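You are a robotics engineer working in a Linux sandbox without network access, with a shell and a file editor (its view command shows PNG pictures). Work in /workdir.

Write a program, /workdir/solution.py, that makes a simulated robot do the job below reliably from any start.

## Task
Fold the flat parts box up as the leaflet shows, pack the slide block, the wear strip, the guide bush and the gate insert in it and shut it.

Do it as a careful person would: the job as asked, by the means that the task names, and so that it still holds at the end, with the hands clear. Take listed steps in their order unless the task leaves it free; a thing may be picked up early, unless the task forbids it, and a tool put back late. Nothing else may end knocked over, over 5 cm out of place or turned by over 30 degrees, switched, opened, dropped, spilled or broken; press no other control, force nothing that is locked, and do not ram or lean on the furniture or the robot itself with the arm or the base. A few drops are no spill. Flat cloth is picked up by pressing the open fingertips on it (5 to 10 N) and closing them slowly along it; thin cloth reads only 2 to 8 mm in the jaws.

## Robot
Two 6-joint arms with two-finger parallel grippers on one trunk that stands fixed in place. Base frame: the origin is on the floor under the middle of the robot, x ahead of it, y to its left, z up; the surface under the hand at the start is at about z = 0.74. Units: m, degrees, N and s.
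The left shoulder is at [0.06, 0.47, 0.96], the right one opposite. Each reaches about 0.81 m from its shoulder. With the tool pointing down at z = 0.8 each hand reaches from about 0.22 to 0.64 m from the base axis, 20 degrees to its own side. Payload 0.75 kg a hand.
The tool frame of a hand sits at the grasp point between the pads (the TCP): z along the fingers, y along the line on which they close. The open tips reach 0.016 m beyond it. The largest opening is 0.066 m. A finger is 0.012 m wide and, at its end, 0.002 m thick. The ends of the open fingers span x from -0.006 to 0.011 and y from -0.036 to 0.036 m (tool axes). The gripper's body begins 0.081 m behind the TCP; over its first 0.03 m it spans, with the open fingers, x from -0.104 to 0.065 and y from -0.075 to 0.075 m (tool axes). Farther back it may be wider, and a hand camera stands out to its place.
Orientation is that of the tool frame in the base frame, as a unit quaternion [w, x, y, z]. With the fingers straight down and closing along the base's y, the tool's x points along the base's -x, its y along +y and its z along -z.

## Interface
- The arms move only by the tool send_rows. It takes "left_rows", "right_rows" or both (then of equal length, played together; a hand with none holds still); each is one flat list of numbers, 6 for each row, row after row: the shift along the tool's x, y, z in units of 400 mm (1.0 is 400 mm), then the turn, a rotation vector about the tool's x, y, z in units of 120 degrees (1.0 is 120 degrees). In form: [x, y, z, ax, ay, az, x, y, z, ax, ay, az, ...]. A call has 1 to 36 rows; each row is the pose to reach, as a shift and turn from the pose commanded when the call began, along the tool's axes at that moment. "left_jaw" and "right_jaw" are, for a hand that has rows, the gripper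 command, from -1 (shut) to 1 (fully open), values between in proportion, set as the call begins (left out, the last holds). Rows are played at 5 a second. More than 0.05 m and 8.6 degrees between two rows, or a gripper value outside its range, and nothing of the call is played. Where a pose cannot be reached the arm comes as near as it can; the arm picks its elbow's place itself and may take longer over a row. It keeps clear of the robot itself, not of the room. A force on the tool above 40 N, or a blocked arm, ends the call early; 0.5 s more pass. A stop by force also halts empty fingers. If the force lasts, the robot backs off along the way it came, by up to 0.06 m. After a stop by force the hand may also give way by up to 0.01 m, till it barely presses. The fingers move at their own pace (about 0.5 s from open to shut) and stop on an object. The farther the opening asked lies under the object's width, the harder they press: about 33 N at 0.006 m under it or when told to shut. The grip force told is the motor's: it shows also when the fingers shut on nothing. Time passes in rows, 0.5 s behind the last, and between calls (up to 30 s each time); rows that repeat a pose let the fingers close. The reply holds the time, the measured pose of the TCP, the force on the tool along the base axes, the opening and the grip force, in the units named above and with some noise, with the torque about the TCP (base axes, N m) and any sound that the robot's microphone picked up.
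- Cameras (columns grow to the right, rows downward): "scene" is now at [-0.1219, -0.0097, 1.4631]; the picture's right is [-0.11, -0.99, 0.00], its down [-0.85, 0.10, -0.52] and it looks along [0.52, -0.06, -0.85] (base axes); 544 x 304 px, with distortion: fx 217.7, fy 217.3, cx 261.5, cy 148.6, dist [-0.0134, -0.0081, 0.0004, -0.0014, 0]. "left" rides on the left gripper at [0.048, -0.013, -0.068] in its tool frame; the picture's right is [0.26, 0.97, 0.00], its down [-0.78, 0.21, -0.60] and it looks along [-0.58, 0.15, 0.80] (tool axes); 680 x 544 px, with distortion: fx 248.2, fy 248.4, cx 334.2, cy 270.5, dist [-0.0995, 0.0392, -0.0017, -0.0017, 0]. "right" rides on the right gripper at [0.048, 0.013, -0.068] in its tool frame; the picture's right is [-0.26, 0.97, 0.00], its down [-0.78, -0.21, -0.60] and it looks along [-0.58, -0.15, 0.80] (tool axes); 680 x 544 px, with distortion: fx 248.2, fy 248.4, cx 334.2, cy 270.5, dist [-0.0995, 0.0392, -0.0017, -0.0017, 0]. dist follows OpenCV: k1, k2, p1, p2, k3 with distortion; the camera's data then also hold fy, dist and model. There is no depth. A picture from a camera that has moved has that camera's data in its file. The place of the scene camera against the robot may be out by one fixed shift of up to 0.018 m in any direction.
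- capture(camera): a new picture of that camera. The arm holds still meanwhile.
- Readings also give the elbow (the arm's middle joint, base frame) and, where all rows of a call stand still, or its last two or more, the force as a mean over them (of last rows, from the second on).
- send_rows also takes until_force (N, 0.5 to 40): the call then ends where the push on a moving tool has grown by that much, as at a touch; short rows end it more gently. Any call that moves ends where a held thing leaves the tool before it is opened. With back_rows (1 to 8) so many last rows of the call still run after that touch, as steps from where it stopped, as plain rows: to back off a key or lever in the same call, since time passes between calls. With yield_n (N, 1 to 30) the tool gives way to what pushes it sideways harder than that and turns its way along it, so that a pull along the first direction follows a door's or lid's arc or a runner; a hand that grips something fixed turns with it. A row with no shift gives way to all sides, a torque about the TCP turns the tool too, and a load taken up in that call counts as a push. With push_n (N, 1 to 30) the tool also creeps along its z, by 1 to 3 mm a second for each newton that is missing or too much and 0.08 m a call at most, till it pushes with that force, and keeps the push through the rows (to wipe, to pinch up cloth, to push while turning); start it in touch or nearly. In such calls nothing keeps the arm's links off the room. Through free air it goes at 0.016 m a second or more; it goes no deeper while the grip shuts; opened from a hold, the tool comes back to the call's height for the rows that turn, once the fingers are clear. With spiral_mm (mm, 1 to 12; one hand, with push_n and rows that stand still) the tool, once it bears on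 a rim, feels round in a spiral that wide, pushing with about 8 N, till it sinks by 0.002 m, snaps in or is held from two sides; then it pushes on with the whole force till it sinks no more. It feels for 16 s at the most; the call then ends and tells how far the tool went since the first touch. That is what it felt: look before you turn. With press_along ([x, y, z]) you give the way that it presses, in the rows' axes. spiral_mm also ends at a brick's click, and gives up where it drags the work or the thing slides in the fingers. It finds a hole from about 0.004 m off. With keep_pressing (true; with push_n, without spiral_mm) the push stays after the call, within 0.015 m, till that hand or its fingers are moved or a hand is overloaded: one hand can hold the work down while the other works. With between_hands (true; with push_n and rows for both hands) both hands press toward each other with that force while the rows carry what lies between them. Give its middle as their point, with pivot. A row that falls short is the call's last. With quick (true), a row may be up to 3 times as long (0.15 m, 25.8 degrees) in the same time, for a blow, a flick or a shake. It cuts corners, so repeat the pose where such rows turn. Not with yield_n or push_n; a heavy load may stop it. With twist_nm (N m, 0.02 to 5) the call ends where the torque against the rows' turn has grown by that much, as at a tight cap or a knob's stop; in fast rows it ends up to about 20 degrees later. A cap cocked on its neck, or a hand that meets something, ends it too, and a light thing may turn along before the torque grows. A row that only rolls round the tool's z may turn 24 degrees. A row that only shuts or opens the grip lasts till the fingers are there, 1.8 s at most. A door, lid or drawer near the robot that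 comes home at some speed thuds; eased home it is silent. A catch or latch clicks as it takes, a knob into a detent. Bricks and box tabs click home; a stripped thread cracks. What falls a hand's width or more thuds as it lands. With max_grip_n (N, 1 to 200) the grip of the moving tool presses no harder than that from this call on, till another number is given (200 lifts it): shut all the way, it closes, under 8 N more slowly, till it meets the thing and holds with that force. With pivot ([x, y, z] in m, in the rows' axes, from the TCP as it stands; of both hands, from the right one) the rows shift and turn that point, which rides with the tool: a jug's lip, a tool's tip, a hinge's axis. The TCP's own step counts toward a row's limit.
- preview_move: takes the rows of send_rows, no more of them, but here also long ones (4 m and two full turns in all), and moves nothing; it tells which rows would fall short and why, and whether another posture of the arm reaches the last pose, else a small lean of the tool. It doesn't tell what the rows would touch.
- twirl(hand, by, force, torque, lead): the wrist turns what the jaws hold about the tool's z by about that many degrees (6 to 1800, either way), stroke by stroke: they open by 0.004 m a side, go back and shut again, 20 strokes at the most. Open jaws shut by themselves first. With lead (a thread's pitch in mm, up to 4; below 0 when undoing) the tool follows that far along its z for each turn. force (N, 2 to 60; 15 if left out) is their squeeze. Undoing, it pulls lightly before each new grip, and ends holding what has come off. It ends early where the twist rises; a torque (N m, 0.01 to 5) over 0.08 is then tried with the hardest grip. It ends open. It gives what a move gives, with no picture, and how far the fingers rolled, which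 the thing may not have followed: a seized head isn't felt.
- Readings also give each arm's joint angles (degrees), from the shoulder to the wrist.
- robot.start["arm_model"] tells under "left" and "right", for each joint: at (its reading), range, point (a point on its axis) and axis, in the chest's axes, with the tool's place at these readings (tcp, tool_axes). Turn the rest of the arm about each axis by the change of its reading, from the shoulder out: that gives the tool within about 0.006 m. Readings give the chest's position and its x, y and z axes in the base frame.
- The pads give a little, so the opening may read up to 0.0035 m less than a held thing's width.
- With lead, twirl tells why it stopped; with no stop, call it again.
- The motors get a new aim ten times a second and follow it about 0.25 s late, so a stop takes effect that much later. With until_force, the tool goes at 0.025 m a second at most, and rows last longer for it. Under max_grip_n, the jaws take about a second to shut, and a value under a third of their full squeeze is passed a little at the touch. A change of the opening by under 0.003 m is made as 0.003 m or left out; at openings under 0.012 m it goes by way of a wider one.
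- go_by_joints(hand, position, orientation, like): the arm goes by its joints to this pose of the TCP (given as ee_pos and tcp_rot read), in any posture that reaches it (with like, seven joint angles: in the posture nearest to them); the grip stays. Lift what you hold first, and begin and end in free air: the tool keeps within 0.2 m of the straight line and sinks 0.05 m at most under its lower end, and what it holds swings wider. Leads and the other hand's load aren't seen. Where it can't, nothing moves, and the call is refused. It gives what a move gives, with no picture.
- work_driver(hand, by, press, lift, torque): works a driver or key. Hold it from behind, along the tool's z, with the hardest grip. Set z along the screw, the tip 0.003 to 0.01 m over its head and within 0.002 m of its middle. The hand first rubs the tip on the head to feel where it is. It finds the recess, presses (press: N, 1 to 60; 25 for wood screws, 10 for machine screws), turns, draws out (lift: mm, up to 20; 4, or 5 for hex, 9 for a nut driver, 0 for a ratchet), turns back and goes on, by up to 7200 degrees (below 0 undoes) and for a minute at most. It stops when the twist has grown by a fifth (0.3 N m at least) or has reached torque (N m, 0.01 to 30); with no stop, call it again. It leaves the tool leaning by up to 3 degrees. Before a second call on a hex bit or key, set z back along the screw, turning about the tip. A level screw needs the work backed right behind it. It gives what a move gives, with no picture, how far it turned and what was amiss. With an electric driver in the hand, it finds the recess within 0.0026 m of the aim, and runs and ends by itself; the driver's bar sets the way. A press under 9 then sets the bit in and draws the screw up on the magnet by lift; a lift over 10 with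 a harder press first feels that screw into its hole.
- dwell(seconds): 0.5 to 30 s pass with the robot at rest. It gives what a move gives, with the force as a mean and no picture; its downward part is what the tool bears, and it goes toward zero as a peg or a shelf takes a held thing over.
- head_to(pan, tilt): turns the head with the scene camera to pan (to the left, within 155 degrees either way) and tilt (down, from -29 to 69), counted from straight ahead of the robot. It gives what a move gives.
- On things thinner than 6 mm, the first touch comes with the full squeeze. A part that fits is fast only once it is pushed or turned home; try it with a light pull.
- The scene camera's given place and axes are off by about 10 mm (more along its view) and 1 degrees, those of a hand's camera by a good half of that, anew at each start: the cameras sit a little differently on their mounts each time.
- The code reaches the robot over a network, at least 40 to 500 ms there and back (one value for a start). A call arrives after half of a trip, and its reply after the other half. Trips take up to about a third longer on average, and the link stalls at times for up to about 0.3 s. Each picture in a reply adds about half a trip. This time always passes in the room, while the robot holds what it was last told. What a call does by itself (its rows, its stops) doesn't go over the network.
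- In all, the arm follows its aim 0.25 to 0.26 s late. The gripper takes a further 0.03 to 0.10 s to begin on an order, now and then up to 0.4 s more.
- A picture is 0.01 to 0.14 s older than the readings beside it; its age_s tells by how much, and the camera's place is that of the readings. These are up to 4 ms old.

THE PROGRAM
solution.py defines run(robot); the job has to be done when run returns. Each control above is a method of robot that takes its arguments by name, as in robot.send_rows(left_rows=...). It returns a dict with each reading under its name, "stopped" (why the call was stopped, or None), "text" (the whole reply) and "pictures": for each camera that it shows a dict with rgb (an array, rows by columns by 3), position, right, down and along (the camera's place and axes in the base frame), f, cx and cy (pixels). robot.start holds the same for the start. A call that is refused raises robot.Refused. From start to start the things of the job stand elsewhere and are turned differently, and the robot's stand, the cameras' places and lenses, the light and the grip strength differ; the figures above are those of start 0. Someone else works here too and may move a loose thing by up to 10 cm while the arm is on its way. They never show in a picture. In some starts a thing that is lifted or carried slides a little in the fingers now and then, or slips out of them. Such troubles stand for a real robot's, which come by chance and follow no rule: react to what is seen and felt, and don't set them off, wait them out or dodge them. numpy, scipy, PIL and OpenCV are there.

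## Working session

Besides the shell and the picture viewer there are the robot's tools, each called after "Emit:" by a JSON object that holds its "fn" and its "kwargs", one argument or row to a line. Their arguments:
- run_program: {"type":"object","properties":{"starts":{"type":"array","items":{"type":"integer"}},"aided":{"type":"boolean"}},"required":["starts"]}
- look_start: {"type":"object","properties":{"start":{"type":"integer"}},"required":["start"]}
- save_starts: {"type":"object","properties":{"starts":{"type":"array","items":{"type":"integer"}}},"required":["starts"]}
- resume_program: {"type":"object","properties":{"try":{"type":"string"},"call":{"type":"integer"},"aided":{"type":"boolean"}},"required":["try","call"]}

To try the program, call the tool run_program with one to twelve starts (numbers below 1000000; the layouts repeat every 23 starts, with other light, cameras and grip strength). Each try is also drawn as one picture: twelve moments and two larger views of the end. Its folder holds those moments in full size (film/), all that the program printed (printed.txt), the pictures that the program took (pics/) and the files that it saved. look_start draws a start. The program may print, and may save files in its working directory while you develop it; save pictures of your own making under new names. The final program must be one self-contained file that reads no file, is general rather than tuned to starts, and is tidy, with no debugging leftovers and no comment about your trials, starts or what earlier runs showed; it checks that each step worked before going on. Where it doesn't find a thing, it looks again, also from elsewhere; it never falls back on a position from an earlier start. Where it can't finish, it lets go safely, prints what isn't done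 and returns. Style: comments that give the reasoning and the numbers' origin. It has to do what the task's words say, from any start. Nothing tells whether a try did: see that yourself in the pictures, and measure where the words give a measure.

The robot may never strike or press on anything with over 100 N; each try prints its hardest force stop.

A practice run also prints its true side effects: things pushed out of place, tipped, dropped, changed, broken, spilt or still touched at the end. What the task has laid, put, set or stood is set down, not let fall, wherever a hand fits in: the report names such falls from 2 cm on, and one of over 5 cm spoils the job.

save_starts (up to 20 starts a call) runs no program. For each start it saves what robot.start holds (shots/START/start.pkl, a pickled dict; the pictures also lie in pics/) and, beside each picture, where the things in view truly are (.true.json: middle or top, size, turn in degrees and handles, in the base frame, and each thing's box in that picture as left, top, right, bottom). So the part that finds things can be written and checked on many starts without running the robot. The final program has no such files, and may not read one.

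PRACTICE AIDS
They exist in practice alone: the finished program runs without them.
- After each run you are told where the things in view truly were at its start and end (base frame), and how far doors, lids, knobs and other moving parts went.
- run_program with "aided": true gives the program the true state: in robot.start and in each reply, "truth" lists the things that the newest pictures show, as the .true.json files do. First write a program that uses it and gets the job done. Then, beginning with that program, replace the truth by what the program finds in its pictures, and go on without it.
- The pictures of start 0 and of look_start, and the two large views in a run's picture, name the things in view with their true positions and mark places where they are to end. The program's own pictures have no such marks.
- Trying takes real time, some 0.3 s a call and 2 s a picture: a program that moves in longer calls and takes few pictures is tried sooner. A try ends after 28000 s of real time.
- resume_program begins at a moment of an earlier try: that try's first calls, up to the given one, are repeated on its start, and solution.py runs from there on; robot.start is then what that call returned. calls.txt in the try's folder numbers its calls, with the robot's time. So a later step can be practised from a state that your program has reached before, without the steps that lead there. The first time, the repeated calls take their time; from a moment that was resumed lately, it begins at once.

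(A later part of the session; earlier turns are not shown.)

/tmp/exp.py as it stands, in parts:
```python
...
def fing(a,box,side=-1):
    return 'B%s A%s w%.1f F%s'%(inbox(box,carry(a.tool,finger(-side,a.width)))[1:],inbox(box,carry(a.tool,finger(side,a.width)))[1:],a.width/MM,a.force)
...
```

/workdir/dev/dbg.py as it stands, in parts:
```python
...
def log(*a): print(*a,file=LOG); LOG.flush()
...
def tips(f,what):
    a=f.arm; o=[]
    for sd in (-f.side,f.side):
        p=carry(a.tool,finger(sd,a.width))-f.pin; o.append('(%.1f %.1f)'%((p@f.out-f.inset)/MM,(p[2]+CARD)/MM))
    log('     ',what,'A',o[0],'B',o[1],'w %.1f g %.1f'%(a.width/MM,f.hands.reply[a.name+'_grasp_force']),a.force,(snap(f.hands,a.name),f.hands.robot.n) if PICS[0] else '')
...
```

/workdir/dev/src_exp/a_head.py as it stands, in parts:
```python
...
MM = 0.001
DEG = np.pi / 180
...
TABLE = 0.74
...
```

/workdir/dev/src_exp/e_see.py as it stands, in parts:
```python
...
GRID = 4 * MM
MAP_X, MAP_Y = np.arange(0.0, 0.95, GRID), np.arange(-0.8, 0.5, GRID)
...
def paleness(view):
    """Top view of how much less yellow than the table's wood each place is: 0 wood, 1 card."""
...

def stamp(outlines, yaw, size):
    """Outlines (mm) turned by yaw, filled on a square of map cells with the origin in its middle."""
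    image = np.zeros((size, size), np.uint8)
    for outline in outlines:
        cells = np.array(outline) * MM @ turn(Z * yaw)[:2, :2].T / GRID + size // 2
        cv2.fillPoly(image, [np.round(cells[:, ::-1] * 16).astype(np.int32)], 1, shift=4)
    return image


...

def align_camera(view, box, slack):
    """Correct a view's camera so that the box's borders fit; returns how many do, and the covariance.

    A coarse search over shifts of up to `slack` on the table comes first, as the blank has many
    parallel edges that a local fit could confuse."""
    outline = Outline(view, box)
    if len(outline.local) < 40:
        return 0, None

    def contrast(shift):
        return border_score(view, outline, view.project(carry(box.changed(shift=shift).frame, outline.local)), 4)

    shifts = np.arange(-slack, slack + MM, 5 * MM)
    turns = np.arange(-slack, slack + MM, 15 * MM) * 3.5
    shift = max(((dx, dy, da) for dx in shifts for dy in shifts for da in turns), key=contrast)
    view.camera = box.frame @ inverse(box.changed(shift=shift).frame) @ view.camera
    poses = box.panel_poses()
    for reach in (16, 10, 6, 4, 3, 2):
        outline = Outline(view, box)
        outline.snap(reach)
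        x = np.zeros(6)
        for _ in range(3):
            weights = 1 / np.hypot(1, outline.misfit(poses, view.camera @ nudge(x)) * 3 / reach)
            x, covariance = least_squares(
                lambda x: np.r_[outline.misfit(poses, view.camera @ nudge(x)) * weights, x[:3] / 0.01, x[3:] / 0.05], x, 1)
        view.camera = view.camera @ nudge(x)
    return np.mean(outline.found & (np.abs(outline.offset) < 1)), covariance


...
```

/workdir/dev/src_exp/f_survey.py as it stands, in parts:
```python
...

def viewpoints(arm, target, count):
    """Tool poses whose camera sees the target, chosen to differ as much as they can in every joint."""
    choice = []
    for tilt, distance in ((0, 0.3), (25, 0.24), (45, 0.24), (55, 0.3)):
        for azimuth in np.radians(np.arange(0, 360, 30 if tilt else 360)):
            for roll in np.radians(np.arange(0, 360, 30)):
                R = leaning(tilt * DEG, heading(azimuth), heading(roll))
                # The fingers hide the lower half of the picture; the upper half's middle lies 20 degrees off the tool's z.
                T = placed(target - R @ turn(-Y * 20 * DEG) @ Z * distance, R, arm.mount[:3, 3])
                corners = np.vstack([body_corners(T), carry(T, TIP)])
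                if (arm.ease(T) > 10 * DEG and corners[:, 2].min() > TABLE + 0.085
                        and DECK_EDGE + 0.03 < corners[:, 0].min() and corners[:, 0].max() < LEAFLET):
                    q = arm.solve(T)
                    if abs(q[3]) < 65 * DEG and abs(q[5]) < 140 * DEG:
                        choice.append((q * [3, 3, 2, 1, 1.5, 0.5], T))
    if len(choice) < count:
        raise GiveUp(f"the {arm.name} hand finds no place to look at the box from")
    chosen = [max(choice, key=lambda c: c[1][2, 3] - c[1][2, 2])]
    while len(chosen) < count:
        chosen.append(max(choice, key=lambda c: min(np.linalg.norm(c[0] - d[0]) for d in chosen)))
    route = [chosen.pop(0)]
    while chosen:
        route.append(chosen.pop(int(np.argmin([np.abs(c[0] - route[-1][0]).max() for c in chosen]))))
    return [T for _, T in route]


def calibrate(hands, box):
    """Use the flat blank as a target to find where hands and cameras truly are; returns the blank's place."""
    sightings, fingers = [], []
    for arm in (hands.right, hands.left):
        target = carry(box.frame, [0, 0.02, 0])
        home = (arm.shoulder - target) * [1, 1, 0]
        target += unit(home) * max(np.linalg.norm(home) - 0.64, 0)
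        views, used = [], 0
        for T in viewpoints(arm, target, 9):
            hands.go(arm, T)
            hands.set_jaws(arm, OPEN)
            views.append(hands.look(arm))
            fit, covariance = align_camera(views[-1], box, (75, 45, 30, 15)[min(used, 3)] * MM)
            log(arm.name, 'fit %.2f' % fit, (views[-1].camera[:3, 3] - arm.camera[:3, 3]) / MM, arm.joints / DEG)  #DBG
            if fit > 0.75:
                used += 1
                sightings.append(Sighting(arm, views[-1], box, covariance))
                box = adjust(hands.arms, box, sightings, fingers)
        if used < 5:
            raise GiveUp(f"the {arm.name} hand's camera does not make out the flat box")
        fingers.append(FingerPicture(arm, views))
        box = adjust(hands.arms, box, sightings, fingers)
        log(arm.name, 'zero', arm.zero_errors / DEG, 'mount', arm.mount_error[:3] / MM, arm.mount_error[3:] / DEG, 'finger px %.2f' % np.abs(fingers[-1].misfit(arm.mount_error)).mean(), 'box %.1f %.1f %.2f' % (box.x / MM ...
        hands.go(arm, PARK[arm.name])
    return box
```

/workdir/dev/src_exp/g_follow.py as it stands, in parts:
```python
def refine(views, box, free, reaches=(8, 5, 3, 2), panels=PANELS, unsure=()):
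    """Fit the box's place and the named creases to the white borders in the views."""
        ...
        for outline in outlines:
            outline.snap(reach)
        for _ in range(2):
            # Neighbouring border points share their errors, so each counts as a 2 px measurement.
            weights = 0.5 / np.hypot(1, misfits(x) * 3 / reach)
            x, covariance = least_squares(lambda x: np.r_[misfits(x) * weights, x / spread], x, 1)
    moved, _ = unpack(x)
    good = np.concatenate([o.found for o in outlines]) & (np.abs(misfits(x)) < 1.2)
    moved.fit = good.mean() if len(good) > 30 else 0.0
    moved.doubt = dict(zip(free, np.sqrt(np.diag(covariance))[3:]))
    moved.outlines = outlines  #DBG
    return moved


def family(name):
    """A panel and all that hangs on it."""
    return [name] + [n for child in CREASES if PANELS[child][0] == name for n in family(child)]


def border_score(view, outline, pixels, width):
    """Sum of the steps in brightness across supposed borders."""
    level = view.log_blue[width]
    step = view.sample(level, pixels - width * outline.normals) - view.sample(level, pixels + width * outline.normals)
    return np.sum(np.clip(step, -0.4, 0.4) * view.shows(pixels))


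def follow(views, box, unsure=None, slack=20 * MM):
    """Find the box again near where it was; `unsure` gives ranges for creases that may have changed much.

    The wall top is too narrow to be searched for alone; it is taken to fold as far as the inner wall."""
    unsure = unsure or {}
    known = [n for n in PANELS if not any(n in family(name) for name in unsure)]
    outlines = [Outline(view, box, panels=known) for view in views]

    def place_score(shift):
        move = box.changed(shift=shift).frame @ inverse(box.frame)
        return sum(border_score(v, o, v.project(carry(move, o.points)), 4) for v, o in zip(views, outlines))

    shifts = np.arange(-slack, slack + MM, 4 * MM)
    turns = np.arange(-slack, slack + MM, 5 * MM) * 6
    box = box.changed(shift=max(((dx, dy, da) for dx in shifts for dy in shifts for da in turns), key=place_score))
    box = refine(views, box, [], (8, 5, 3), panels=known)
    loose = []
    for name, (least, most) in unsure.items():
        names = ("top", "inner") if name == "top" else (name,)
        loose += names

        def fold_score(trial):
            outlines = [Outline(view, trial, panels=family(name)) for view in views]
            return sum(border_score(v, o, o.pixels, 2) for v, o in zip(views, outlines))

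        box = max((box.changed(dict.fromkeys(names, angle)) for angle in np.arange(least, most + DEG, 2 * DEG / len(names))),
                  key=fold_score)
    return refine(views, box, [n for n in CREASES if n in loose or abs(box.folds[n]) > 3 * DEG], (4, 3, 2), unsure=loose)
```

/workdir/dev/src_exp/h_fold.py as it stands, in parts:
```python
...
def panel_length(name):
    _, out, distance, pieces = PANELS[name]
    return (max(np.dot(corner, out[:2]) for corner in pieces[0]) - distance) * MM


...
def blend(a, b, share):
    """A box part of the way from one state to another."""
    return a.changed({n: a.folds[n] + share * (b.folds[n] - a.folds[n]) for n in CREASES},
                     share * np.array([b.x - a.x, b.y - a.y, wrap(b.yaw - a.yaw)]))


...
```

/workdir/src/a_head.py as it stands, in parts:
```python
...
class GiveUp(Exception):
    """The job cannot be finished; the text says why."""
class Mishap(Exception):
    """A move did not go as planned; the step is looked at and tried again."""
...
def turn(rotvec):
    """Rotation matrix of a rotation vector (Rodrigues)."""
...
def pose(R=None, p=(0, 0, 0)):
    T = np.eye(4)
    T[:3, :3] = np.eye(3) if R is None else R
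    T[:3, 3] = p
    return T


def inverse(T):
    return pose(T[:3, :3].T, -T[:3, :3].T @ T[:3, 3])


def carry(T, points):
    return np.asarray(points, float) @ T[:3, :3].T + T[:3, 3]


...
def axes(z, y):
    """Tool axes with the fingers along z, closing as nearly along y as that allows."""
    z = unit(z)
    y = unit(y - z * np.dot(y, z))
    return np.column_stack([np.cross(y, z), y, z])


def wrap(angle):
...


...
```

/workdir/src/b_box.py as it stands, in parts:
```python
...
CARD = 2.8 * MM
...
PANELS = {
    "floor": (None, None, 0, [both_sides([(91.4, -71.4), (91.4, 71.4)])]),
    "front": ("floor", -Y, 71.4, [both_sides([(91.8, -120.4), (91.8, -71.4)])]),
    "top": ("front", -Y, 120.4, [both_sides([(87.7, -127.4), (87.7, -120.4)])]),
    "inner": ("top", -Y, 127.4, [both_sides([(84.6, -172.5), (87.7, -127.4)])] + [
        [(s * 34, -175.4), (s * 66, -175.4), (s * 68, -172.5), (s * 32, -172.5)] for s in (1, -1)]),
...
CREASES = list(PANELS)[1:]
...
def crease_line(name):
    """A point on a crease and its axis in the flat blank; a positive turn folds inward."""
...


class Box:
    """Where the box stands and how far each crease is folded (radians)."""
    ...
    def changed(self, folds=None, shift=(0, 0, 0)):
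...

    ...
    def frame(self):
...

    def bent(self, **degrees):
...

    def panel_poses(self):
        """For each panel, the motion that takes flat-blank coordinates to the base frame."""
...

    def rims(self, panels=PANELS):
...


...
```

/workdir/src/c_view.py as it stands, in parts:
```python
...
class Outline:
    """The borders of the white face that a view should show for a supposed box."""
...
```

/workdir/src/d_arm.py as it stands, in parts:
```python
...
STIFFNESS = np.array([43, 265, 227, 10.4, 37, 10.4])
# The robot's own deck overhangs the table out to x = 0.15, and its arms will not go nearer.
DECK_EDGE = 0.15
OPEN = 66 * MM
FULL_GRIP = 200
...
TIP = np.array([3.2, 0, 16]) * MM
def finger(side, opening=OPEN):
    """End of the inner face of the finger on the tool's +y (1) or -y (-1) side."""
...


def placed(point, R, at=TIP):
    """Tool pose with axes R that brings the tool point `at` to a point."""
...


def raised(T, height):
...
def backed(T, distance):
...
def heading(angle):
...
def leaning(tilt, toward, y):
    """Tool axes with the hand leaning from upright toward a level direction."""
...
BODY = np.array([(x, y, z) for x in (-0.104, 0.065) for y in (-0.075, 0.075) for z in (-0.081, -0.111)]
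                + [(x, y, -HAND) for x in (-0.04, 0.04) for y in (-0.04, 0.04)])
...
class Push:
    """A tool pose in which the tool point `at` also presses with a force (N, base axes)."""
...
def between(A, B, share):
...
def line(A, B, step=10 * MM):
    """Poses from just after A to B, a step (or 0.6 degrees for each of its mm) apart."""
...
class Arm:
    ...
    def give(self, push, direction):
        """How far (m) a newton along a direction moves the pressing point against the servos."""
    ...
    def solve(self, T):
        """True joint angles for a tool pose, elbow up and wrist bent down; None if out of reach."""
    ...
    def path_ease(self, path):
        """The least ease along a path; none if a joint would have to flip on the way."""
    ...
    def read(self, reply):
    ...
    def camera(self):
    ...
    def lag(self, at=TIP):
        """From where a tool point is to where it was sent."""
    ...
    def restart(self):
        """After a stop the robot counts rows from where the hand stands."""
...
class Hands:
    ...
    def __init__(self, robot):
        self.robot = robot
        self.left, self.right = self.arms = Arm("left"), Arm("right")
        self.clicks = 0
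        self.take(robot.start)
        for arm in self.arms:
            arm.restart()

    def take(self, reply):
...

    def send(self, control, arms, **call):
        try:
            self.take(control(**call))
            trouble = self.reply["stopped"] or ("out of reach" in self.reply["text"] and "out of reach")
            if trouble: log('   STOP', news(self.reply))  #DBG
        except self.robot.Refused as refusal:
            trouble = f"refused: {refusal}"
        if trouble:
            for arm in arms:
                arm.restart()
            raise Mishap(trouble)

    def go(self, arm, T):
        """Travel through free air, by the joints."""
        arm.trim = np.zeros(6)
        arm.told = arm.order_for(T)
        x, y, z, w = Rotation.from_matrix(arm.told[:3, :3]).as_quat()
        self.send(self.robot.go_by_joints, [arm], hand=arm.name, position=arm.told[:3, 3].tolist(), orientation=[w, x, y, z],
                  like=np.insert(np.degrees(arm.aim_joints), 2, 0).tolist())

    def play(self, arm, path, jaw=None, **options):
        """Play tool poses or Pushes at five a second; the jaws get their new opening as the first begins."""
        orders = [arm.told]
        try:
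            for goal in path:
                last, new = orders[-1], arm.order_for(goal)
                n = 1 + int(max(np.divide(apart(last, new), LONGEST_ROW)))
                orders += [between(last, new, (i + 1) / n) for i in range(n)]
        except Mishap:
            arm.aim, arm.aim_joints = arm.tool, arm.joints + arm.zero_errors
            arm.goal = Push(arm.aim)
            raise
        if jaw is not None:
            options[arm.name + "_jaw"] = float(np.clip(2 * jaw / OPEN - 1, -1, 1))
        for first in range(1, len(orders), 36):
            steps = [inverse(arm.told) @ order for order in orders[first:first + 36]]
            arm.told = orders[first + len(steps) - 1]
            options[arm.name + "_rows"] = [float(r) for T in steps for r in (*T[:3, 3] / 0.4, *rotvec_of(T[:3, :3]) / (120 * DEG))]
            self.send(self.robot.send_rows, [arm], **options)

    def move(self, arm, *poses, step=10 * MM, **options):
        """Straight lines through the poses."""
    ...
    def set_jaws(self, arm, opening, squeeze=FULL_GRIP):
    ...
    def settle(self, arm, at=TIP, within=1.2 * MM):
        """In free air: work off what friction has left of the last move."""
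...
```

```bash
cd /workdir; python3 - <<'E'
p='src/d_arm.py'; s=open(p).read()
s=s.replace("def send(self, control, arms, **call):","def send(self, control, arm, **call):").replace("""            for arm in arms:
                arm.restart()
            raise Mishap(trouble)""","""            arm.restart()
            raise Mishap(trouble)""").replace("go_by_joints, [arm],","go_by_joints, arm,").replace("send_rows, [arm],","send_rows, arm,")
s=s.replace("""            arm.aim, arm.aim_joints = arm.tool, arm.joints + arm.zero_errors
            arm.goal = Push(arm.aim)
""","""            arm.restart()
""")
open(p,'w').write(s)

p='src/e_see.py'; s=open(p).read()
a=s.index('def stamp('); b=s.index('def align_camera')
s=s[:a]+'''def shadows(box, eye):
    """The panels' outlines as they fall on the table seen from a point."""
    poses = box.panel_poses()
    corners = [carry(poses[name], np.insert(piece, 2, 0, 1) * MM) for name in PANELS for piece in PANELS[name][3]]
    return [(eye + (c - eye) * (TABLE - eye[2]) / (c[:, 2:] - eye[2]))[:, :2] for c in corners]


def filled(outlines, origin, shape):
    """Outlines filled on a grid of map cells whose first lies at the origin."""
    image = np.zeros(shape, np.uint8)
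    for outline in outlines:
        cv2.fillPoly(image, [np.round((outline - origin)[:, ::-1] / GRID * 16).astype(np.int32)], 1, shift=4)
    return image


def search_box(view, box, turns):
    """Search a scene picture for the place where the box's outline holds most card, and a band round it least."""
    pale, rgb, valid = paleness(view)
    bright = rgb[..., 2] > 0.62 * np.percentile(rgb[..., 2][valid], 97)
    evidence = (np.where(bright, np.clip(4 * (pale - 0.5), -1, 1), -1) * valid).astype(np.float32)
    best, band = (-np.inf,), np.ones((11, 11), np.uint8)
    for change in turns:
        outlines = shadows(box.changed(shift=(0, 0, change)), view.camera[:3, 3])
        inside = filled(outlines, np.array([box.x, box.y]) - 90 * GRID, (181, 181))
        template = 2.0 * inside - cv2.dilate(inside, band)
        template[cv2.erode(inside, band) > 0] = 0.3
        fit = cv2.filter2D(evidence, -1, template.astype(np.float32), borderType=cv2.BORDER_CONSTANT)
        i, j = np.unravel_index(fit.argmax(), fit.shape)
        best = max(best, (fit[i, j] / np.abs(template).sum(), MAP_X[i], MAP_Y[j], box.yaw + change))
    log('   search %.2f' % best[0])  #DBG
    return Box(*best[1:], box.folds) if best[0] > 0.3 else None


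'''+s[b:]
open(p,'w').write(s)

p='src/g_follow.py'; s=open(p).read()
a=s.index('def family('); b=s.index('def border_score')
s=s[:a]+s[b:]
s=s.replace('''    """Find the box again near where it was; `unsure` gives ranges for creases that may have changed much.

    The wall top is too narrow to be searched for alone; it is taken to fold as far as the inner wall."""
    unsure = unsure or {}
''','''    """Find the box again near where it was; `unsure` gives ranges (degrees) for creases that may have changed much."""
''').replace("def follow(views, box, unsure=None, slack=20 * MM):","def follow(views, box, unsure, slack):")
a=s.index('    loose = []')
s=s[:a]+'''    for name, (least, most) in unsure.items():
        def fold_score(trial):
            outlines = [Outline(view, trial, panels=family(name)) for view in views]
            return sum(border_score(v, o, o.pixels, 2) for v, o in zip(views, outlines))

        box = max((box.changed({name: angle * DEG}) for angle in range(least, most + 1, 2)), key=fold_score)
    return refine(views, box, [n for n in CREASES if n in unsure or abs(box.folds[n]) > 3 * DEG], (4, 3, 2), unsure=unsure)
'''
s=s.replace('''    moved.fit = good.mean() if len(good) > 30 else 0.0
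''','''    # A newest picture that disagrees with older ones means that the box has been moved in between.
    newest = good[len(good) - len(outlines[-1].found):]
    moved.fit = min(good.mean(), newest.mean() + 0.15) if len(newest) > 30 else 0.0
''')
open(p,'w').write(s)

p='src/f_survey.py'; s=open(p).read()
a=s.index('# The robot\'s own deck'); b=s.index('def viewpoints')
s=s[:a]+'''# Beyond this the upright leaflet may stand; no hand needs to go so far.
FAR_LIMIT = 0.64


def aimed(arm, target, R, distance, offset):
    """Tool pose whose camera has the target in the upper half of its picture, `offset` from the tool's z.

    The fingers hide much of the lower half."""
    return placed(target - R @ turn(-Y * offset) @ Z * distance, R, arm.mount[:3, 3])


def good_viewpoint(arm, T, height):
    corners = carry(T, np.vstack([BODY, TIP]))
    if arm.ease(T) < 10 * DEG or corners[:, 2].min() < TABLE + height or corners[:, 0].max() > FAR_LIMIT:
        return False
    q = arm.solve(T)
    return abs(q[3]) < 65 * DEG and abs(q[5]) < 140 * DEG


def overview(arm, target, along, distance, earlier):
    """A near-by pose that looks down on the target, the picture's width along a direction, from elsewhere than before."""
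    def merit(T):
        parallax = min([np.linalg.norm((T @ arm.mount)[:2, 3] - view.camera[:2, 3]) for view in earlier] + [0.12])
        return parallax / 0.02 - 12 * (1 + T[2, 2]) - np.abs(arm.solve(T) - arm.aim_joints).max() - 6 * (1 - abs((T @ arm.mount)[:3, 0] @ along))

    choice = [aimed(arm, target, leaning(tilt * DEG, heading(azimuth), heading(roll)), distance, 12 * DEG)
              for tilt in (0, 15, 30) for azimuth in np.radians(np.arange(0, 360, 45 if tilt else 360))
              for roll in np.radians(np.arange(0, 360, 20))]
    choice = [T for T in choice if good_viewpoint(arm, T, 0.16)]
    if not choice:
        raise GiveUp(f"the {arm.name} hand finds no place to look from")
    return max(choice, key=merit)


'''+s[b:]
a=s.index('                R = leaning(tilt * DEG, heading(azimuth), heading(roll))\n                # The fingers'); b=s.index('    if len(choice) < count')
s=s[:a]+'''                T = aimed(arm, target, leaning(tilt * DEG, heading(azimuth), heading(roll)), distance, 20 * DEG)
                if good_viewpoint(arm, T, 0.085):
                    choice.append((arm.solve(T) * [3, 3, 2, 1, 1.5, 0.5], T))
'''+s[b:]
s=s.replace("            hands.set_jaws(arm, OPEN)\n","")
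s=s.replace("""            log(arm.name, 'fit %.2f' % fit, (views[-1].camera[:3, 3] - arm.camera[:3, 3]) / MM, arm.joints / DEG)  #DBG
""","""            log('%.2f' % fit, end=' ')  #DBG
""")
s=s.replace('''raise GiveUp(f"the {arm.name} hand's camera does not''','''raise Mishap(f"the {arm.name} hand's camera does not''')
s=s.replace("    sightings, fingers = [], []\n","    sightings, fingers = [], []\n    for arm in hands.arms:\n        arm.zero_errors, arm.mount_error = np.zeros(6), np.zeros(6)\n")
open(p,'w').write(s)
E
cat > src/h_bench.py <<'E'
# ---------------------------------------------------------------- room on the table, and moving the box about
# The deck hides the table nearer than this from the head, so no finger presses there.
NEAR_LIMIT = 0.27


class Bench:
    """Where the table is bare: wherever a scene picture showed wood, and under the blank."""

    def __init__(self, views, blank):
        under = filled(shadows(blank, Z * 10), np.array([MAP_X[0], MAP_Y[0]]), (len(MAP_X), len(MAP_Y)))
        bare = cv2.dilate(under, np.ones((7, 7), np.uint8))
        for view in views:
            pale, _, valid = paleness(view)
            bare |= valid & (pale < 0.45)
        bare = cv2.morphologyEx(bare, cv2.MORPH_CLOSE, np.ones((5, 5), np.uint8))
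        hidden = MAP_X < NEAR_LIMIT + 0.02
        bare[hidden] = bare[hidden.sum()]
        bare[MAP_X < DECK_EDGE - 0.03] = 0
        self.distance = (cv2.distanceTransform(bare, cv2.DIST_L2, 5) - cv2.distanceTransform(1 - bare, cv2.DIST_L2, 5)) * GRID

    def room(self, outline, box):
        """The least distance from the box's outline (in its own axes) to anything else."""
        cells = (carry(box.frame, outline)[:, :2] - [MAP_X[0], MAP_Y[0]]) / GRID
        return map_coordinates(self.distance, cells.T, order=1, mode="nearest").min()

    def stand(self, box, wanted, ease, drift=(0, 0, 0)):
        """The place nearest the wanted one (x, y, yaw in degrees) where the box has room and the hands have ease.

        `drift` is how far the work will shove the box, in its own axes."""
        outline = Box(0, 0, 0, box.folds).rims()[::5]
        outline = np.vstack([outline, outline + drift])

        def cost(place):
            return np.hypot(place.x - wanted[0], place.y - wanted[1]) / (20 * MM) + abs(wrap(place.yaw - wanted[2] * DEG)) / (5 * DEG)

        steps = np.arange(-7, 8) * 15 * MM
        places = sorted((Box(wanted[0] + dx, wanted[1] + dy, (wanted[2] + da) * DEG, box.folds)
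                         for dx in steps for dy in steps for da in range(-20, 21, 5) if wanted[0] + dx > NEAR_LIMIT + 0.03), key=cost)
        best, best_margin = None, -np.inf
        for place in ([box] if cost(box) < 5 else []) + places:
            # Enough is 10 mm of room and 7 degrees of ease; a place that the box already has may have less.
            margin = self.room(outline, place) / (10 * MM) + 0.7 * (place is box)
            if margin > best_margin:
                margin = min(margin, ease(place) / (7 * DEG) + 0.3 * (place is box))
                if margin >= 1:
                    return place
                if margin > best_margin:
                    best, best_margin = place, margin
        log('   tight stand %.2f' % best_margin)  #DBG
        return best

    def route(self, box, goal):
        """States that take the box to a place, by the half-way place that leaves most room on a short way."""
        outline = Box(0, 0, 0, box.folds).rims()[::5]
        enough = min(self.room(outline, box), self.room(outline, goal), 15 * MM)
        middle = blend(box, goal, 0.5)
        quarter = wrap(goal.yaw - box.yaw) / 4

        def states(shift, count):
            via = middle.changed(shift=shift)
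            return [blend(a, b, k / count) for a, b in ((box, via), (via, goal)) for k in range(count)] + [goal]

        def merit(shift):
            room = min(self.room(outline, state) for state in states(shift, 4))
            return min(room, enough) - 0.05 * np.hypot(*shift[:2]) - 0.01 * abs(shift[2]) - (middle.x + shift[0] < NEAR_LIMIT + 0.02)

        steps = np.arange(-4, 5) * 25 * MM
        shift = max(((dx, dy, da * quarter) for dx in steps for dy in steps for da in (-1, 0, 1)), key=merit)
        length = np.hypot(goal.x - box.x, goal.y - box.y) / 2 + np.hypot(*shift[:2])
        log('   route room %.0f of %.0f' % (min(self.room(outline, s) for s in states(shift, 4)) / MM, enough / MM))  #DBG
        return states(shift, int(max(length / (12 * MM), (2 * abs(quarter) + abs(shift[2])) / (4 * DEG))) + 1)


class Drag:
    """Both open fingertips press on the floor and slide the box: rubber grips card three times as well as card does wood."""
    PRESS = 11

    def __init__(self, hands, arm, states):
        self.hands, self.arm = hands, arm

        def merit(seat):
            path = [state.frame @ seat for state in states[::3] + states[-1:]]
            nearest = min(T[0, 3] for T in path) - OPEN / 2
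            return (min(arm.path_ease(path), 25 * DEG) - np.linalg.norm(seat[:2, 3]) - 5 * max(NEAR_LIMIT - nearest, 0)
                    - 0.03 * np.abs(arm.solve(path[0]) - arm.aim_joints).max()) if arm.path_ease(path) > 0 else -9

        spots = [(x * MM, y * MM, CARD) for x, y in ((0, 0), (35, 0), (-35, 0), (0, 20), (35, 20), (-35, 20))]
        self.seat = max((placed(spot, axes(-Z, heading(roll))) for spot in spots for roll in np.radians(np.arange(0, 360, 30))), key=merit)

    def run(self, states):
        hands, arm = self.hands, self.arm
        path = [state.frame @ self.seat for state in states]
        hands.move(arm, raised(path[0], 6 * MM), step=20 * MM, jaw=OPEN)
        hands.settle(arm)
        hands.play(arm, [Push(path[0], -Z * share * self.PRESS) for share in (0, 0.5, 1)] + [Push(T, -Z * self.PRESS) for T in path]
                   + [Push(path[-1], -Z * share * self.PRESS) for share in (1, 0.5, 0)])
        hands.move(arm, raised(path[-1], 10 * MM), raised(path[-1], HOVER), step=20 * MM)
E
git mv 2>/dev/null; mv src/h_fold.py src/i_fold.py
cat > src/i_fold.py <<'E'
# ---------------------------------------------------------------- folding with one hand
HOVER = 0.11


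class Fork:
    """One finger pins the card beside a crease while the other prises up the flat panel beyond it.

    The blank weighs too little to stay put against a crease, so something must hold it down."""

    def __init__(self, hands, arm, box, name, along):
        self.hands, self.arm = hands, arm
        poses = box.panel_poses()
        parent = poses[PANELS[name][0]]
        point, axis = crease_line(name)
        self.out = parent[:3, :3] @ PANELS[name][1]
        # The front wall is taken by the fold of its hem, since the hem itself stands up by then.
        edge = carry(poses["top"], crease_line("inner")[0]) if name == "front" else carry(poses[name], point + PANELS[name][1] * panel_length(name))
        reach = (edge - carry(parent, point)) @ self.out + CARD / 2 * np.sin(box.folds[name])
        self.inset = min(OPEN - 3.5 * MM - reach, 20 * MM)
        self.span = self.inset + reach
        self.overhang = edge[2] - TABLE + 12 * MM if name == "front" else None
        self.start = self.pin = carry(parent, point + np.abs(axis) * along + Z * CARD / 2) - self.out * self.inset
        self.flat = -CARD / OPEN   # the tilt with one finger on the card and one on the table
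        self.ease, self.side = max((arm.path_ease([self.goal(tilt, OPEN, side=side).T for tilt in np.radians([0, 15, 30, 44])]), side)
                                   for side in (1, -1))
        if min(self.pin[0], edge[0] + (self.pin - carry(parent, point))[0]) < NEAR_LIMIT - 0.01:
            self.ease = min(self.ease, 0)
        self.hover = raised(self.goal(0, OPEN).T, HOVER)

    def goal(self, tilt, opening, press=0, other=0, side=None):
        """The line of the jaws rises by tilt; the pinning finger presses with `press`, the other with `other`."""
        side = side or self.side
        R = axes(self.out * np.sin(tilt) - Z * np.cos(tilt), side * (self.out * np.cos(tilt) + Z * np.sin(tilt)))
        heel = 2 * MM * (tilt > 0)   # a tilted fingertip stands on the outer edge of its 2 mm end
        at = finger(-side, opening + 2 * heel)
        centre = at + (finger(side, opening) - at) * other / max(press + other, 1)
        return Push(placed(self.pin - self.out * heel, R, at), -Z * (press + other), centre)

    def land(self, press):
        hands, arm = self.hands, self.arm
        T = self.goal(self.flat, OPEN).T
        if self.overhang:
            outside = pose(None, self.out * 18 * MM) @ T
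            hands.move(arm, raised(outside, 70 * MM), raised(outside, self.overhang), step=15 * MM, jaw=OPEN)
        else:
            hands.move(arm, raised(T, 50 * MM), step=25 * MM, jaw=OPEN)
        hands.move(arm, raised(T, 6 * MM), step=15 * MM)
        hands.settle(arm)
        hands.play(arm, [T, self.goal(self.flat, OPEN, press / 2, 2), self.goal(self.flat, OPEN, press, 3)])

    def prise(self, span, squeeze, press, tilts, shove):
        """Squeeze the panel's edge toward the pin and tilt the hand: friction takes the edge along.

        The hand also shoves inward. Dragged the other way, the blank would load only the pin."""
        def goal(tilt, other=0):
            push = self.goal(tilt, span, press * (1 - 0.3 * tilt), other)
            push.force -= self.out * min(shove / self.arm.give(push, self.out), 6)
            return push

        self.hands.play(self.arm, [goal(self.flat, 3)] * 3, span - 18 * MM, max_grip_n=squeeze)
        tips(self, 'squeezed (span %.1f)' % (span / MM))  #DBG
        for part in tilts:
            span = self.arm.width
            self.hands.play(self.arm, [goal(tilt) for tilt in np.radians(part)])
            tips(self, 'tilted')  #DBG

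    def slid(self):
        """How far the pinning finger, and the blank under it, has slid."""
        return (carry(self.arm.tool, finger(-self.side, self.arm.width)) - self.start) * [1, 1, 0]

    def lower(self, tilt, press):
        """Let the panel go and put the free finger back on the table; the blank stays where it has slid to."""
        self.pin = self.pin - self.arm.lag(finger(-self.side, self.arm.width)) * [1, 1, 0]
        # Opening the jaws of a steeply tilted hand would drive the pinning finger into the table.
        self.hands.play(self.arm, [self.goal(t, self.arm.width, press) for t in np.linspace(tilt, 16 * DEG, 4)])
        self.hands.play(self.arm, [self.goal(t, OPEN, press) for t in np.linspace(14 * DEG, self.flat, 4)], OPEN)

    def pump(self):
        """Two strokes: the first breaks the crease, the second gets under the edge that then stands up."""
        self.land(18)
        self.prise(self.span, 10, 19, [(-1, 1, 3, 5, 7.5, 10), range(13, 38, 3)], 38 * MM)
        self.lower(37 * DEG, 10)
        self.prise(self.span - 2 * MM, 7, 15, [range(2, 43, 4)], 19 * MM)

    def leave(self):
        """Open the jaws with the pinning finger kept in place, so that the panel springs back unhindered."""
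        arm = self.arm
        T = placed(carry(arm.tool, finger(-self.side, arm.width)) + Z * 3 * MM, arm.aim[:3, :3], finger(-self.side))
        self.hands.move(arm, T, step=12 * MM, jaw=OPEN, max_grip_n=FULL_GRIP)
        self.hands.move(arm, raised(backed(T, 25 * MM), 25 * MM), raised(self.goal(0, OPEN).T, HOVER), step=20 * MM)


class Grip:
    """A panel held by its faces. Turning it presses its parent onto the table, which gives the counter-force."""

    def __init__(self, hands, arm, name, tips, inward, states, sides=(1, -1)):
        """The fingers point along `inward` and end at `tips`, both given in the flat blank."""
        self.hands, self.arm, self.name, self.box = hands, arm, name, states[0]
        poses = [box.panel_poses()[name] for box in states]
        seats = [placed(tips, axes(inward, side * Z)) for side in sides]
        self.ease, self.seat = max(((arm.path_ease([T @ seat for T in poses]), seat) for seat in seats), key=lambda pair: pair[0])
        self.hover = backed(self.tool(self.box), 30 * MM)
        self.hover = raised(self.hover, max(TABLE + 0.1 - carry(self.hover, TIP)[2], 30 * MM))

    def tool(self, box):
        return box.panel_poses()[self.name] @ self.seat

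    def take(self, box, opening, T=None):
        self.box, T = box, self.tool(box) if T is None else T
        self.hands.move(self.arm, raised(backed(T, 35 * MM), 20 * MM), step=25 * MM, jaw=opening, max_grip_n=FULL_GRIP)
        self.hands.move(self.arm, backed(T, 30 * MM))
        self.hands.settle(self.arm)
        self.hands.move(self.arm, T)
        self.hands.set_jaws(self.arm, 0)
        log('   grip %.1f' % (self.arm.width / MM), self.arm.lag() / MM, end='')  #DBG

    def check(self):
        """Card in the jaws reads 1.8 mm, as the pads give; shut on nothing they read 0."""
        if not 0.8 * MM < self.arm.width < 6 * MM:
            raise Mishap(f"the {self.name} is not in the jaws")

    def scoop(self, box, held):
        """Take a panel that stands flatter than the hand can lean: the squeeze brings it up to the state `held`."""
        angle = np.arcsin(-self.tool(held)[2, 2])
        point, out = crease_line(self.name)[0], PANELS[self.name][1]
        along = carry(self.seat, TIP) - point
        along -= out * np.dot(along, out)
        crossing = carry(box.panel_poses()[self.name], point + along + out * (panel_length(self.name) - 11 * MM))
        T = placed(crossing, self.tool(held)[:3, :3], TIP - Z * 10 * MM)
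        T = backed(T, max(TABLE + 3 * MM + 15 * MM * np.cos(angle) - carry(T, TIP)[2], 0) / np.sin(angle))
        self.take(held, 30 * MM, T)
        # The squeeze can bring the panel upright only as the hand rises.
        self.box = self.box.changed(shift=(carry(T, TIP) - carry(self.tool(self.box), TIP)) * [1, 1, 0])
        self.hands.move(self.arm, self.tool(self.box), step=4 * MM)
        log('   risen %.1f' % (self.arm.width / MM), self.arm.lag() / MM)  #DBG
        self.check()

    def bring(self, box, press=0, step=10 * MM):
        n = max(len(line(self.tool(self.box), self.tool(box), step)), int(abs(box.folds[self.name] - self.box.folds[self.name]) / (6 * DEG)))
        path = [Push(self.tool(blend(self.box, box, k / n)), -Z * press) for k in range(n + 1)]
        self.box = box
        self.hands.play(self.arm, path)

    def bend(self, degrees, press=3):
        self.bring(self.box.changed({self.name: degrees * DEG}), press)

    def take_higher(self, by):
        """Grip again nearer the edge. The panel must stand at rest, or it would lift the box with the finger."""
        self.hands.play(self.arm, [self.tool(self.box)] * 2, 26 * MM)
        self.seat = backed(self.seat, by)
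        self.hands.move(self.arm, self.tool(self.box))
        self.hands.set_jaws(self.arm, 0)
        self.check()

    def flatten(self, stages):
        """Beyond 136 degrees the hand cannot lean with the panel; the upper finger presses it on alone.

        A stage is the jaws' opening (mm) and rows of the panel's angle, the hand's lean and the force."""
        upper = -1 if self.seat[2, 1] > 0 else 1
        spot = carry(self.seat, TIP) - Z * CARD / 2

        def goal(opening, angle, lean, force):
            R = self.tool(self.box.changed({self.name: (90 + lean) * DEG}))[:3, :3]
            at = finger(upper, max(opening * MM, CARD))
            point = carry(self.box.changed({self.name: angle * DEG}).panel_poses()[self.name], spot)
            return Push(placed(point, R, at), -Z * force, at)

        try:
            for opening, rows in stages:
                self.hands.play(self.arm, [goal(opening, *row) for row in rows], opening * MM)
        except Mishap:
            pass   # stopped by force, the panel has been pressed as far as it goes
        log('   flatten', opening, peek(self.hands, self.arm), self.arm.force, self.arm.lag(self.arm.goal.at) / MM)  #DBG
        angle, lean, force = rows[-1]
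        self.hands.play(self.arm, [goal(opening, a, min(lean, a - 90), force * max(a - 140, 0) / (angle - 140) / 2)
                                   for a in np.arange(angle, 90, -8)])
        self.hands.move(self.arm, raised(self.arm.aim, 70 * MM), step=20 * MM)

    def release(self, opening):
        T = self.tool(self.box)
        self.hands.play(self.arm, [T] * 2, opening)
        self.hands.move(self.arm, backed(T, 40 * MM), raised(backed(T, 40 * MM), 40 * MM), step=20 * MM)


# A crease springs back to 0.6 of what it was bent beyond 15 degrees, so only a panel pressed nearly
# flat stays upright. The sides' ears meet the walls at 150 degrees; the wings can go to 176.
PRESS_DOWN = [(0, [(140, 46, 6), (144, 46, 10), (146, 46, 12)]), (13, [(148, 46, 12), (148, 46, 12), (150, 40, 14), (151, 40, 16)])]
PRESS_FLAT = [PRESS_DOWN[0], (13, [(149, 46, 12), (152, 40, 12)]), (20, [(156, 32, 13), (162, 24, 13)]),
              (26, [(167, 15, 13), (172, 8, 14), (176, 5, 15), (176, 5, 15)])]


def edge_grip(hands, arm, name, along, states, depth=22 * MM):
    point, axis = crease_line(name)
    out = PANELS[name][1]
    return Grip(hands, arm, name, point + np.abs(axis) * along + out * (panel_length(name) - depth), -out, states)


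def ear_grip(hands, arm, box, name):
    """From above, on the upright side's ear, with ease to roll it in by 165 degrees."""
    side = PANELS[name][0]
    up = PANELS[side][1]
    states = [box.changed({side: 90 * DEG, name: angle}) for angle in np.linspace(box.folds[name], 165 * DEG, 5)]
    return Grip(hands, arm, name, crease_line(name)[0] + PANELS[name][1] * 34 * MM + up * 126 * MM, -up, states)
E
cat > src/j_roll.py <<'E'
# ---------------------------------------------------------------- rolling the front wall
def holding_grip(hands, box):
    """The left hand's hold on the left back ear; it leans 36 degrees to leave the right hand room, its camera up."""
    inward = X * np.cos(36 * DEG) + Y * np.sin(36 * DEG)
    states = [box, box.bent(left_side=93)]
    grips = [Grip(hands, hands.left, "left back ear", np.array([-123, 102, 0]) * MM + Z * CARD / 2, inward, states, (side,))
             for side in (1, -1)]
    return min(grips, key=lambda grip: grip.tool(box)[2, 0])


class Roll:
    """The right hand straddles the front wall, raises it and hooks the inner wall down over the ears.

    Places are in mm and degrees in the box's axes, and are those of the outer fingertip."""
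    ALONG = 28   # right of the middle, so that the left hand can press on the wall's other end

    def __init__(self, hands, box):
        self.hands, self.arm, self.box = hands, hands.right, box
        self.hover = raised(self.straddle(-128, 0, 0, 66), 0.13)

    def straddle(self, y, z, tilt, opening, lean=0):
        """The hand tilts outward over the wall and leans along it, to the right."""
        R = self.box.frame[:3, :3] @ turn(X * tilt * DEG) @ turn(Y * lean * DEG) @ axes(-Z, -Y)
        return placed(carry(self.box.frame, np.array([self.ALONG, y, z]) * MM), R, finger(1, opening * MM))

    @staticmethod
    def under_wall(angle):
        """The fingertip 6 mm below the wall's top on its outer face; the tilt lifts the other finger over the hem."""
        tilt = 32 * np.clip((angle - 40) / 45, 0, 1)
        up = np.array([-np.cos(angle * DEG), np.sin(angle * DEG)])
        foot = np.array([-71.4, 1.4]) + 1.4 * np.array([-up[1], up[0]])
        back = np.array([-np.sin(tilt * DEG), np.cos(tilt * DEG)]) if angle < 90 - tilt else up
        return (*(foot + 55 * up - 6 * back), tilt)

    def ridge(self, y):
        """The left hand's shut tips on the wall's top, their 10 mm end across it."""
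        R = self.box.frame[:3, :3] @ leaning(36 * DEG, -X, -X)
        return placed(carry(self.box.frame, np.array([-68, y, 55]) * MM), R, finger(1, 4 * MM))

    def ease(self):
        rolling = [self.straddle(*self.under_wall(angle), 66) for angle in (20, 55, 90)] + [self.straddle(-73, 17, 0, 10, 27)]
        return min(self.arm.path_ease(rolling), self.hands.left.ease(self.ridge(-62)), holding_grip(self.hands, self.box).ease)

    def play(self, rows, push=0, **options):
        self.hands.play(self.arm, [Push(self.straddle(*row), self.box.frame[:3, 1] * push) for row in rows], **options)
        log('    ', peek(self.hands, self.arm), fing(self.arm, self.box), self.hands.left.lag() / MM)  #DBG

    def raise_wall(self, hold):
        hands, start = self.hands, self.box.folds["front"] / DEG
        y, z, tilt = self.under_wall(start)
        T = self.straddle(y - 6, z, tilt, 66)
        outside = self.straddle(y - 12, z, tilt, 66)
        hands.move(self.arm, raised(outside, 70 * MM), raised(outside, 20 * MM), step=20 * MM, jaw=OPEN)
        hands.move(self.arm, T)
        hands.settle(self.arm)
        self.play([(*self.under_wall(angle), 66) for angle in np.arange(start, max(47, start + 1), 4)], 1)
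        # Only an upright side lets the inner wall pass; the press keeps the box from sliding.
        hold.bring(hold.box.bent(left_side=93), 10)
        hands.play(hands.left, [Push(hold.tool(hold.box), -Z * 18)] * 2)
        self.play([(*self.under_wall(angle), 66) for angle in np.arange(90, max(47, start), -4)[::-1]], 3)

    def hook(self):
        """Close the inner finger onto the hem, which now points into the box, and take it down along the wall."""
        upright = self.under_wall(90)
        for opening in (55, 44, 34):
            self.play([(*upright, opening)], 3, jaw=opening * MM, max_grip_n=FULL_GRIP)
        y, z, _ = self.under_wall(86)
        self.play([(y, z - k / 2, 32 - 4 * k, 34, 3.3 * k) for k in range(1, 9)], 1)
        self.play([(y + 2, z, 0, w, 27) for z, w in ((42, 30), (38, 27), (34, 25), (30, 24))], 1, jaw=20 * MM, max_grip_n=10)
        self.play([(-74, z, 0, w, 27) for z, w in ((26, 22), (22, 20), (18, 18), (17, 16))], 1, jaw=12 * MM, max_grip_n=15)
        self.play([(-72.8, 17, 0, 10, 27)] * 4, jaw=0, max_grip_n=25)
        if not 5 * MM < self.arm.width < 14 * MM:
            raise Mishap("the inner wall did not come down between the fingers")

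    def lock(self):
        """Squeezing brings the tabs over their slots; with the squeeze eased, a press on the wall's top sends them home."""
        hands, left = self.hands, self.hands.left
        T = self.ridge(carry(inverse(self.box.frame) @ self.arm.tool, finger(1, self.arm.width))[1] / MM + 5.5)
        hands.move(left, raised(backed(T, 50 * MM), 30 * MM), step=25 * MM, jaw=0)
        hands.move(left, raised(T, 8 * MM))
        hands.settle(left)
        clicks = hands.clicks
        hands.play(left, [Push(raised(T, -0.1 * MM * force), -Z * force) for force in (0, 6, 12, 17, 21, 24, 24)])
        for _ in range(4):
            for opening, squeeze in ((0, 3), (12 * MM, FULL_GRIP), (0, FULL_GRIP)):
                hands.set_jaws(self.arm, opening, squeeze)
                log('     lock', peek(hands, left), '%.1f' % (self.arm.width / MM), left.force, left.lag() / MM)  #DBG
            if hands.clicks >= clicks + 2:
                break
        hands.play(left, [Push(T, -Z * force) for force in (18, 10, 3)])
        hands.move(left, backed(T, 20 * MM), raised(backed(T, 80 * MM), 40 * MM), step=20 * MM)

    def leave(self):
        self.hands.set_jaws(self.arm, 22 * MM)
        self.hands.move(self.arm, raised(self.arm.aim, 0.12), step=15 * MM)
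E
cat > src/m_shut.py <<'E'
# ---------------------------------------------------------------- shutting the lid
class Lid:
    """One finger pushes the lid over from behind while the other tucks the flap in ahead of it.

    A state is the back wall's angle, the lid's, and how far the hand's lean lags behind the lid (degrees)."""
    PUSH = [(75, 12, 30), (89, 28, 50), (90, 55, 93)]
    DOWN = [(85, 83, 46), (87, 83, 70), (88, 85, 95), (89, 93, 92)]

    def __init__(self, hands, arm, box):
        self.hands, self.arm, self.box = hands, arm, box
        self.start = (box.folds["back"] / DEG, box.folds["lid"] / DEG, 15)
        self.ease, self.side = max((self.ease_with(side), side) for side in (1, -1))
        self.approach = self.behind(*self.start, 0, gap=14).T
        self.hover = raised(backed(self.approach, 60 * MM), 50 * MM)

    def ease_with(self, side):
        self.side = side
        return self.arm.path_ease([self.behind(*state, 0).T for state in [self.start] + self.PUSH + self.DOWN])

    def behind(self, back, lid, lag, opening, gap=0, press=0):
        """The pushing fingertip on the lid's outer face, 32 mm from the flap."""
        panel = self.box.bent(back=back, lid=lid).panel_poses()["lid"]
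        R = self.box.frame[:3, :3] @ turn(X * (back + lid - 90 - lag) * DEG) @ axes(-Z, self.side * Y)
        at = finger(self.side, opening)
        return Push(placed(carry(panel, crease_line("flap")[0] * Y - np.array([0, 32, gap]) * MM), R, at), panel[:3, 2] * press, at)

    def through(self, states, opening, **more):
        path = []
        for a, b in zip(np.array(states), np.array(states[1:])):
            n = int(abs(b[0] + b[1] - a[0] - a[1]) / 3.5 + abs(b[2] - a[2]) / 8) + 1
            path += [self.behind(*(a + (b - a) * (k + 1) / n), opening, **more) for k in range(n)]
        self.hands.play(self.arm, path)
        log('    ', peek(self.hands, self.arm), self.arm.lag() / MM)  #DBG

    def pinch(self, back, lid, flap, pull):
        """One tip behind the lid and one outside the flap, and the opening that this takes."""
        poses = self.box.bent(back=back, lid=lid, flap=flap).panel_poses()
        crease = crease_line("flap")[0] * Y
        on_lid, on_flap = carry(poses["lid"], crease - Y * 32 * MM), carry(poses["flap"], crease + Y * 26 * MM)
        across = on_lid - on_flap
        opening, R = np.linalg.norm(across), axes(np.cross(across, self.box.frame[:3, 0]), self.side * across)
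        at = finger(self.side, opening)
        return Push(placed(on_lid, R, at), self.box.frame[:3, 1] * pull, at), opening

    def push_over(self):
        hands, arm = self.hands, self.arm
        hands.move(arm, backed(self.approach, 55 * MM), jaw=0, max_grip_n=FULL_GRIP)
        hands.settle(arm)
        hands.move(arm, self.approach)
        self.through([self.start] + self.PUSH, 0, gap=2)
        for opening in np.array([15, 30, 45, 58]) * MM:
            hands.play(arm, [self.behind(*self.PUSH[-1], opening)], opening)
        hands.play(arm, [self.behind(90, 55, lag, opening) for lag in (87, 80, 73, 68)])
        hands.settle(arm, finger(self.side, opening))

    def tuck(self):
        """The flap rests wide open, so that its spring holds the shut lid; it is pinched in only to pass the wall."""
        hands, arm = self.hands, self.arm
        for back, flap, pull in ((89, 65, 0.3), (87, 78, 0.7), (85, 90, 1.1), (84, 102, 1.5)):
            goal, opening = self.pinch(back, 146 - back, flap, pull)
            hands.play(arm, [goal] * 2, opening)
        log('     pinched', peek(hands, arm), arm.lag() / MM)  #DBG
        for lids in ((65, 68, 71, 73), (75, 77, 79), (80, 82, 84)):
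            hands.play(arm, [self.pinch(84, lid, 102, 1.5)[0] for lid in lids])
            log('    ', peek(hands, arm), arm.lag() / MM, arm.force)  #DBG
            if arm.lag()[2] < -6 * MM:
                raise Mishap("the lid has come down on a wall")
        self.through(self.DOWN, opening, press=1)
        hands.play(arm, [self.behind(*self.DOWN[-1], opening, press=force) for force in (4, 6, 6)])
        hands.move(arm, raised(arm.aim, 30 * MM), step=4 * MM)
        hands.move(arm, raised(arm.aim, 70 * MM), step=20 * MM)
E
```

```text
(no output)
```

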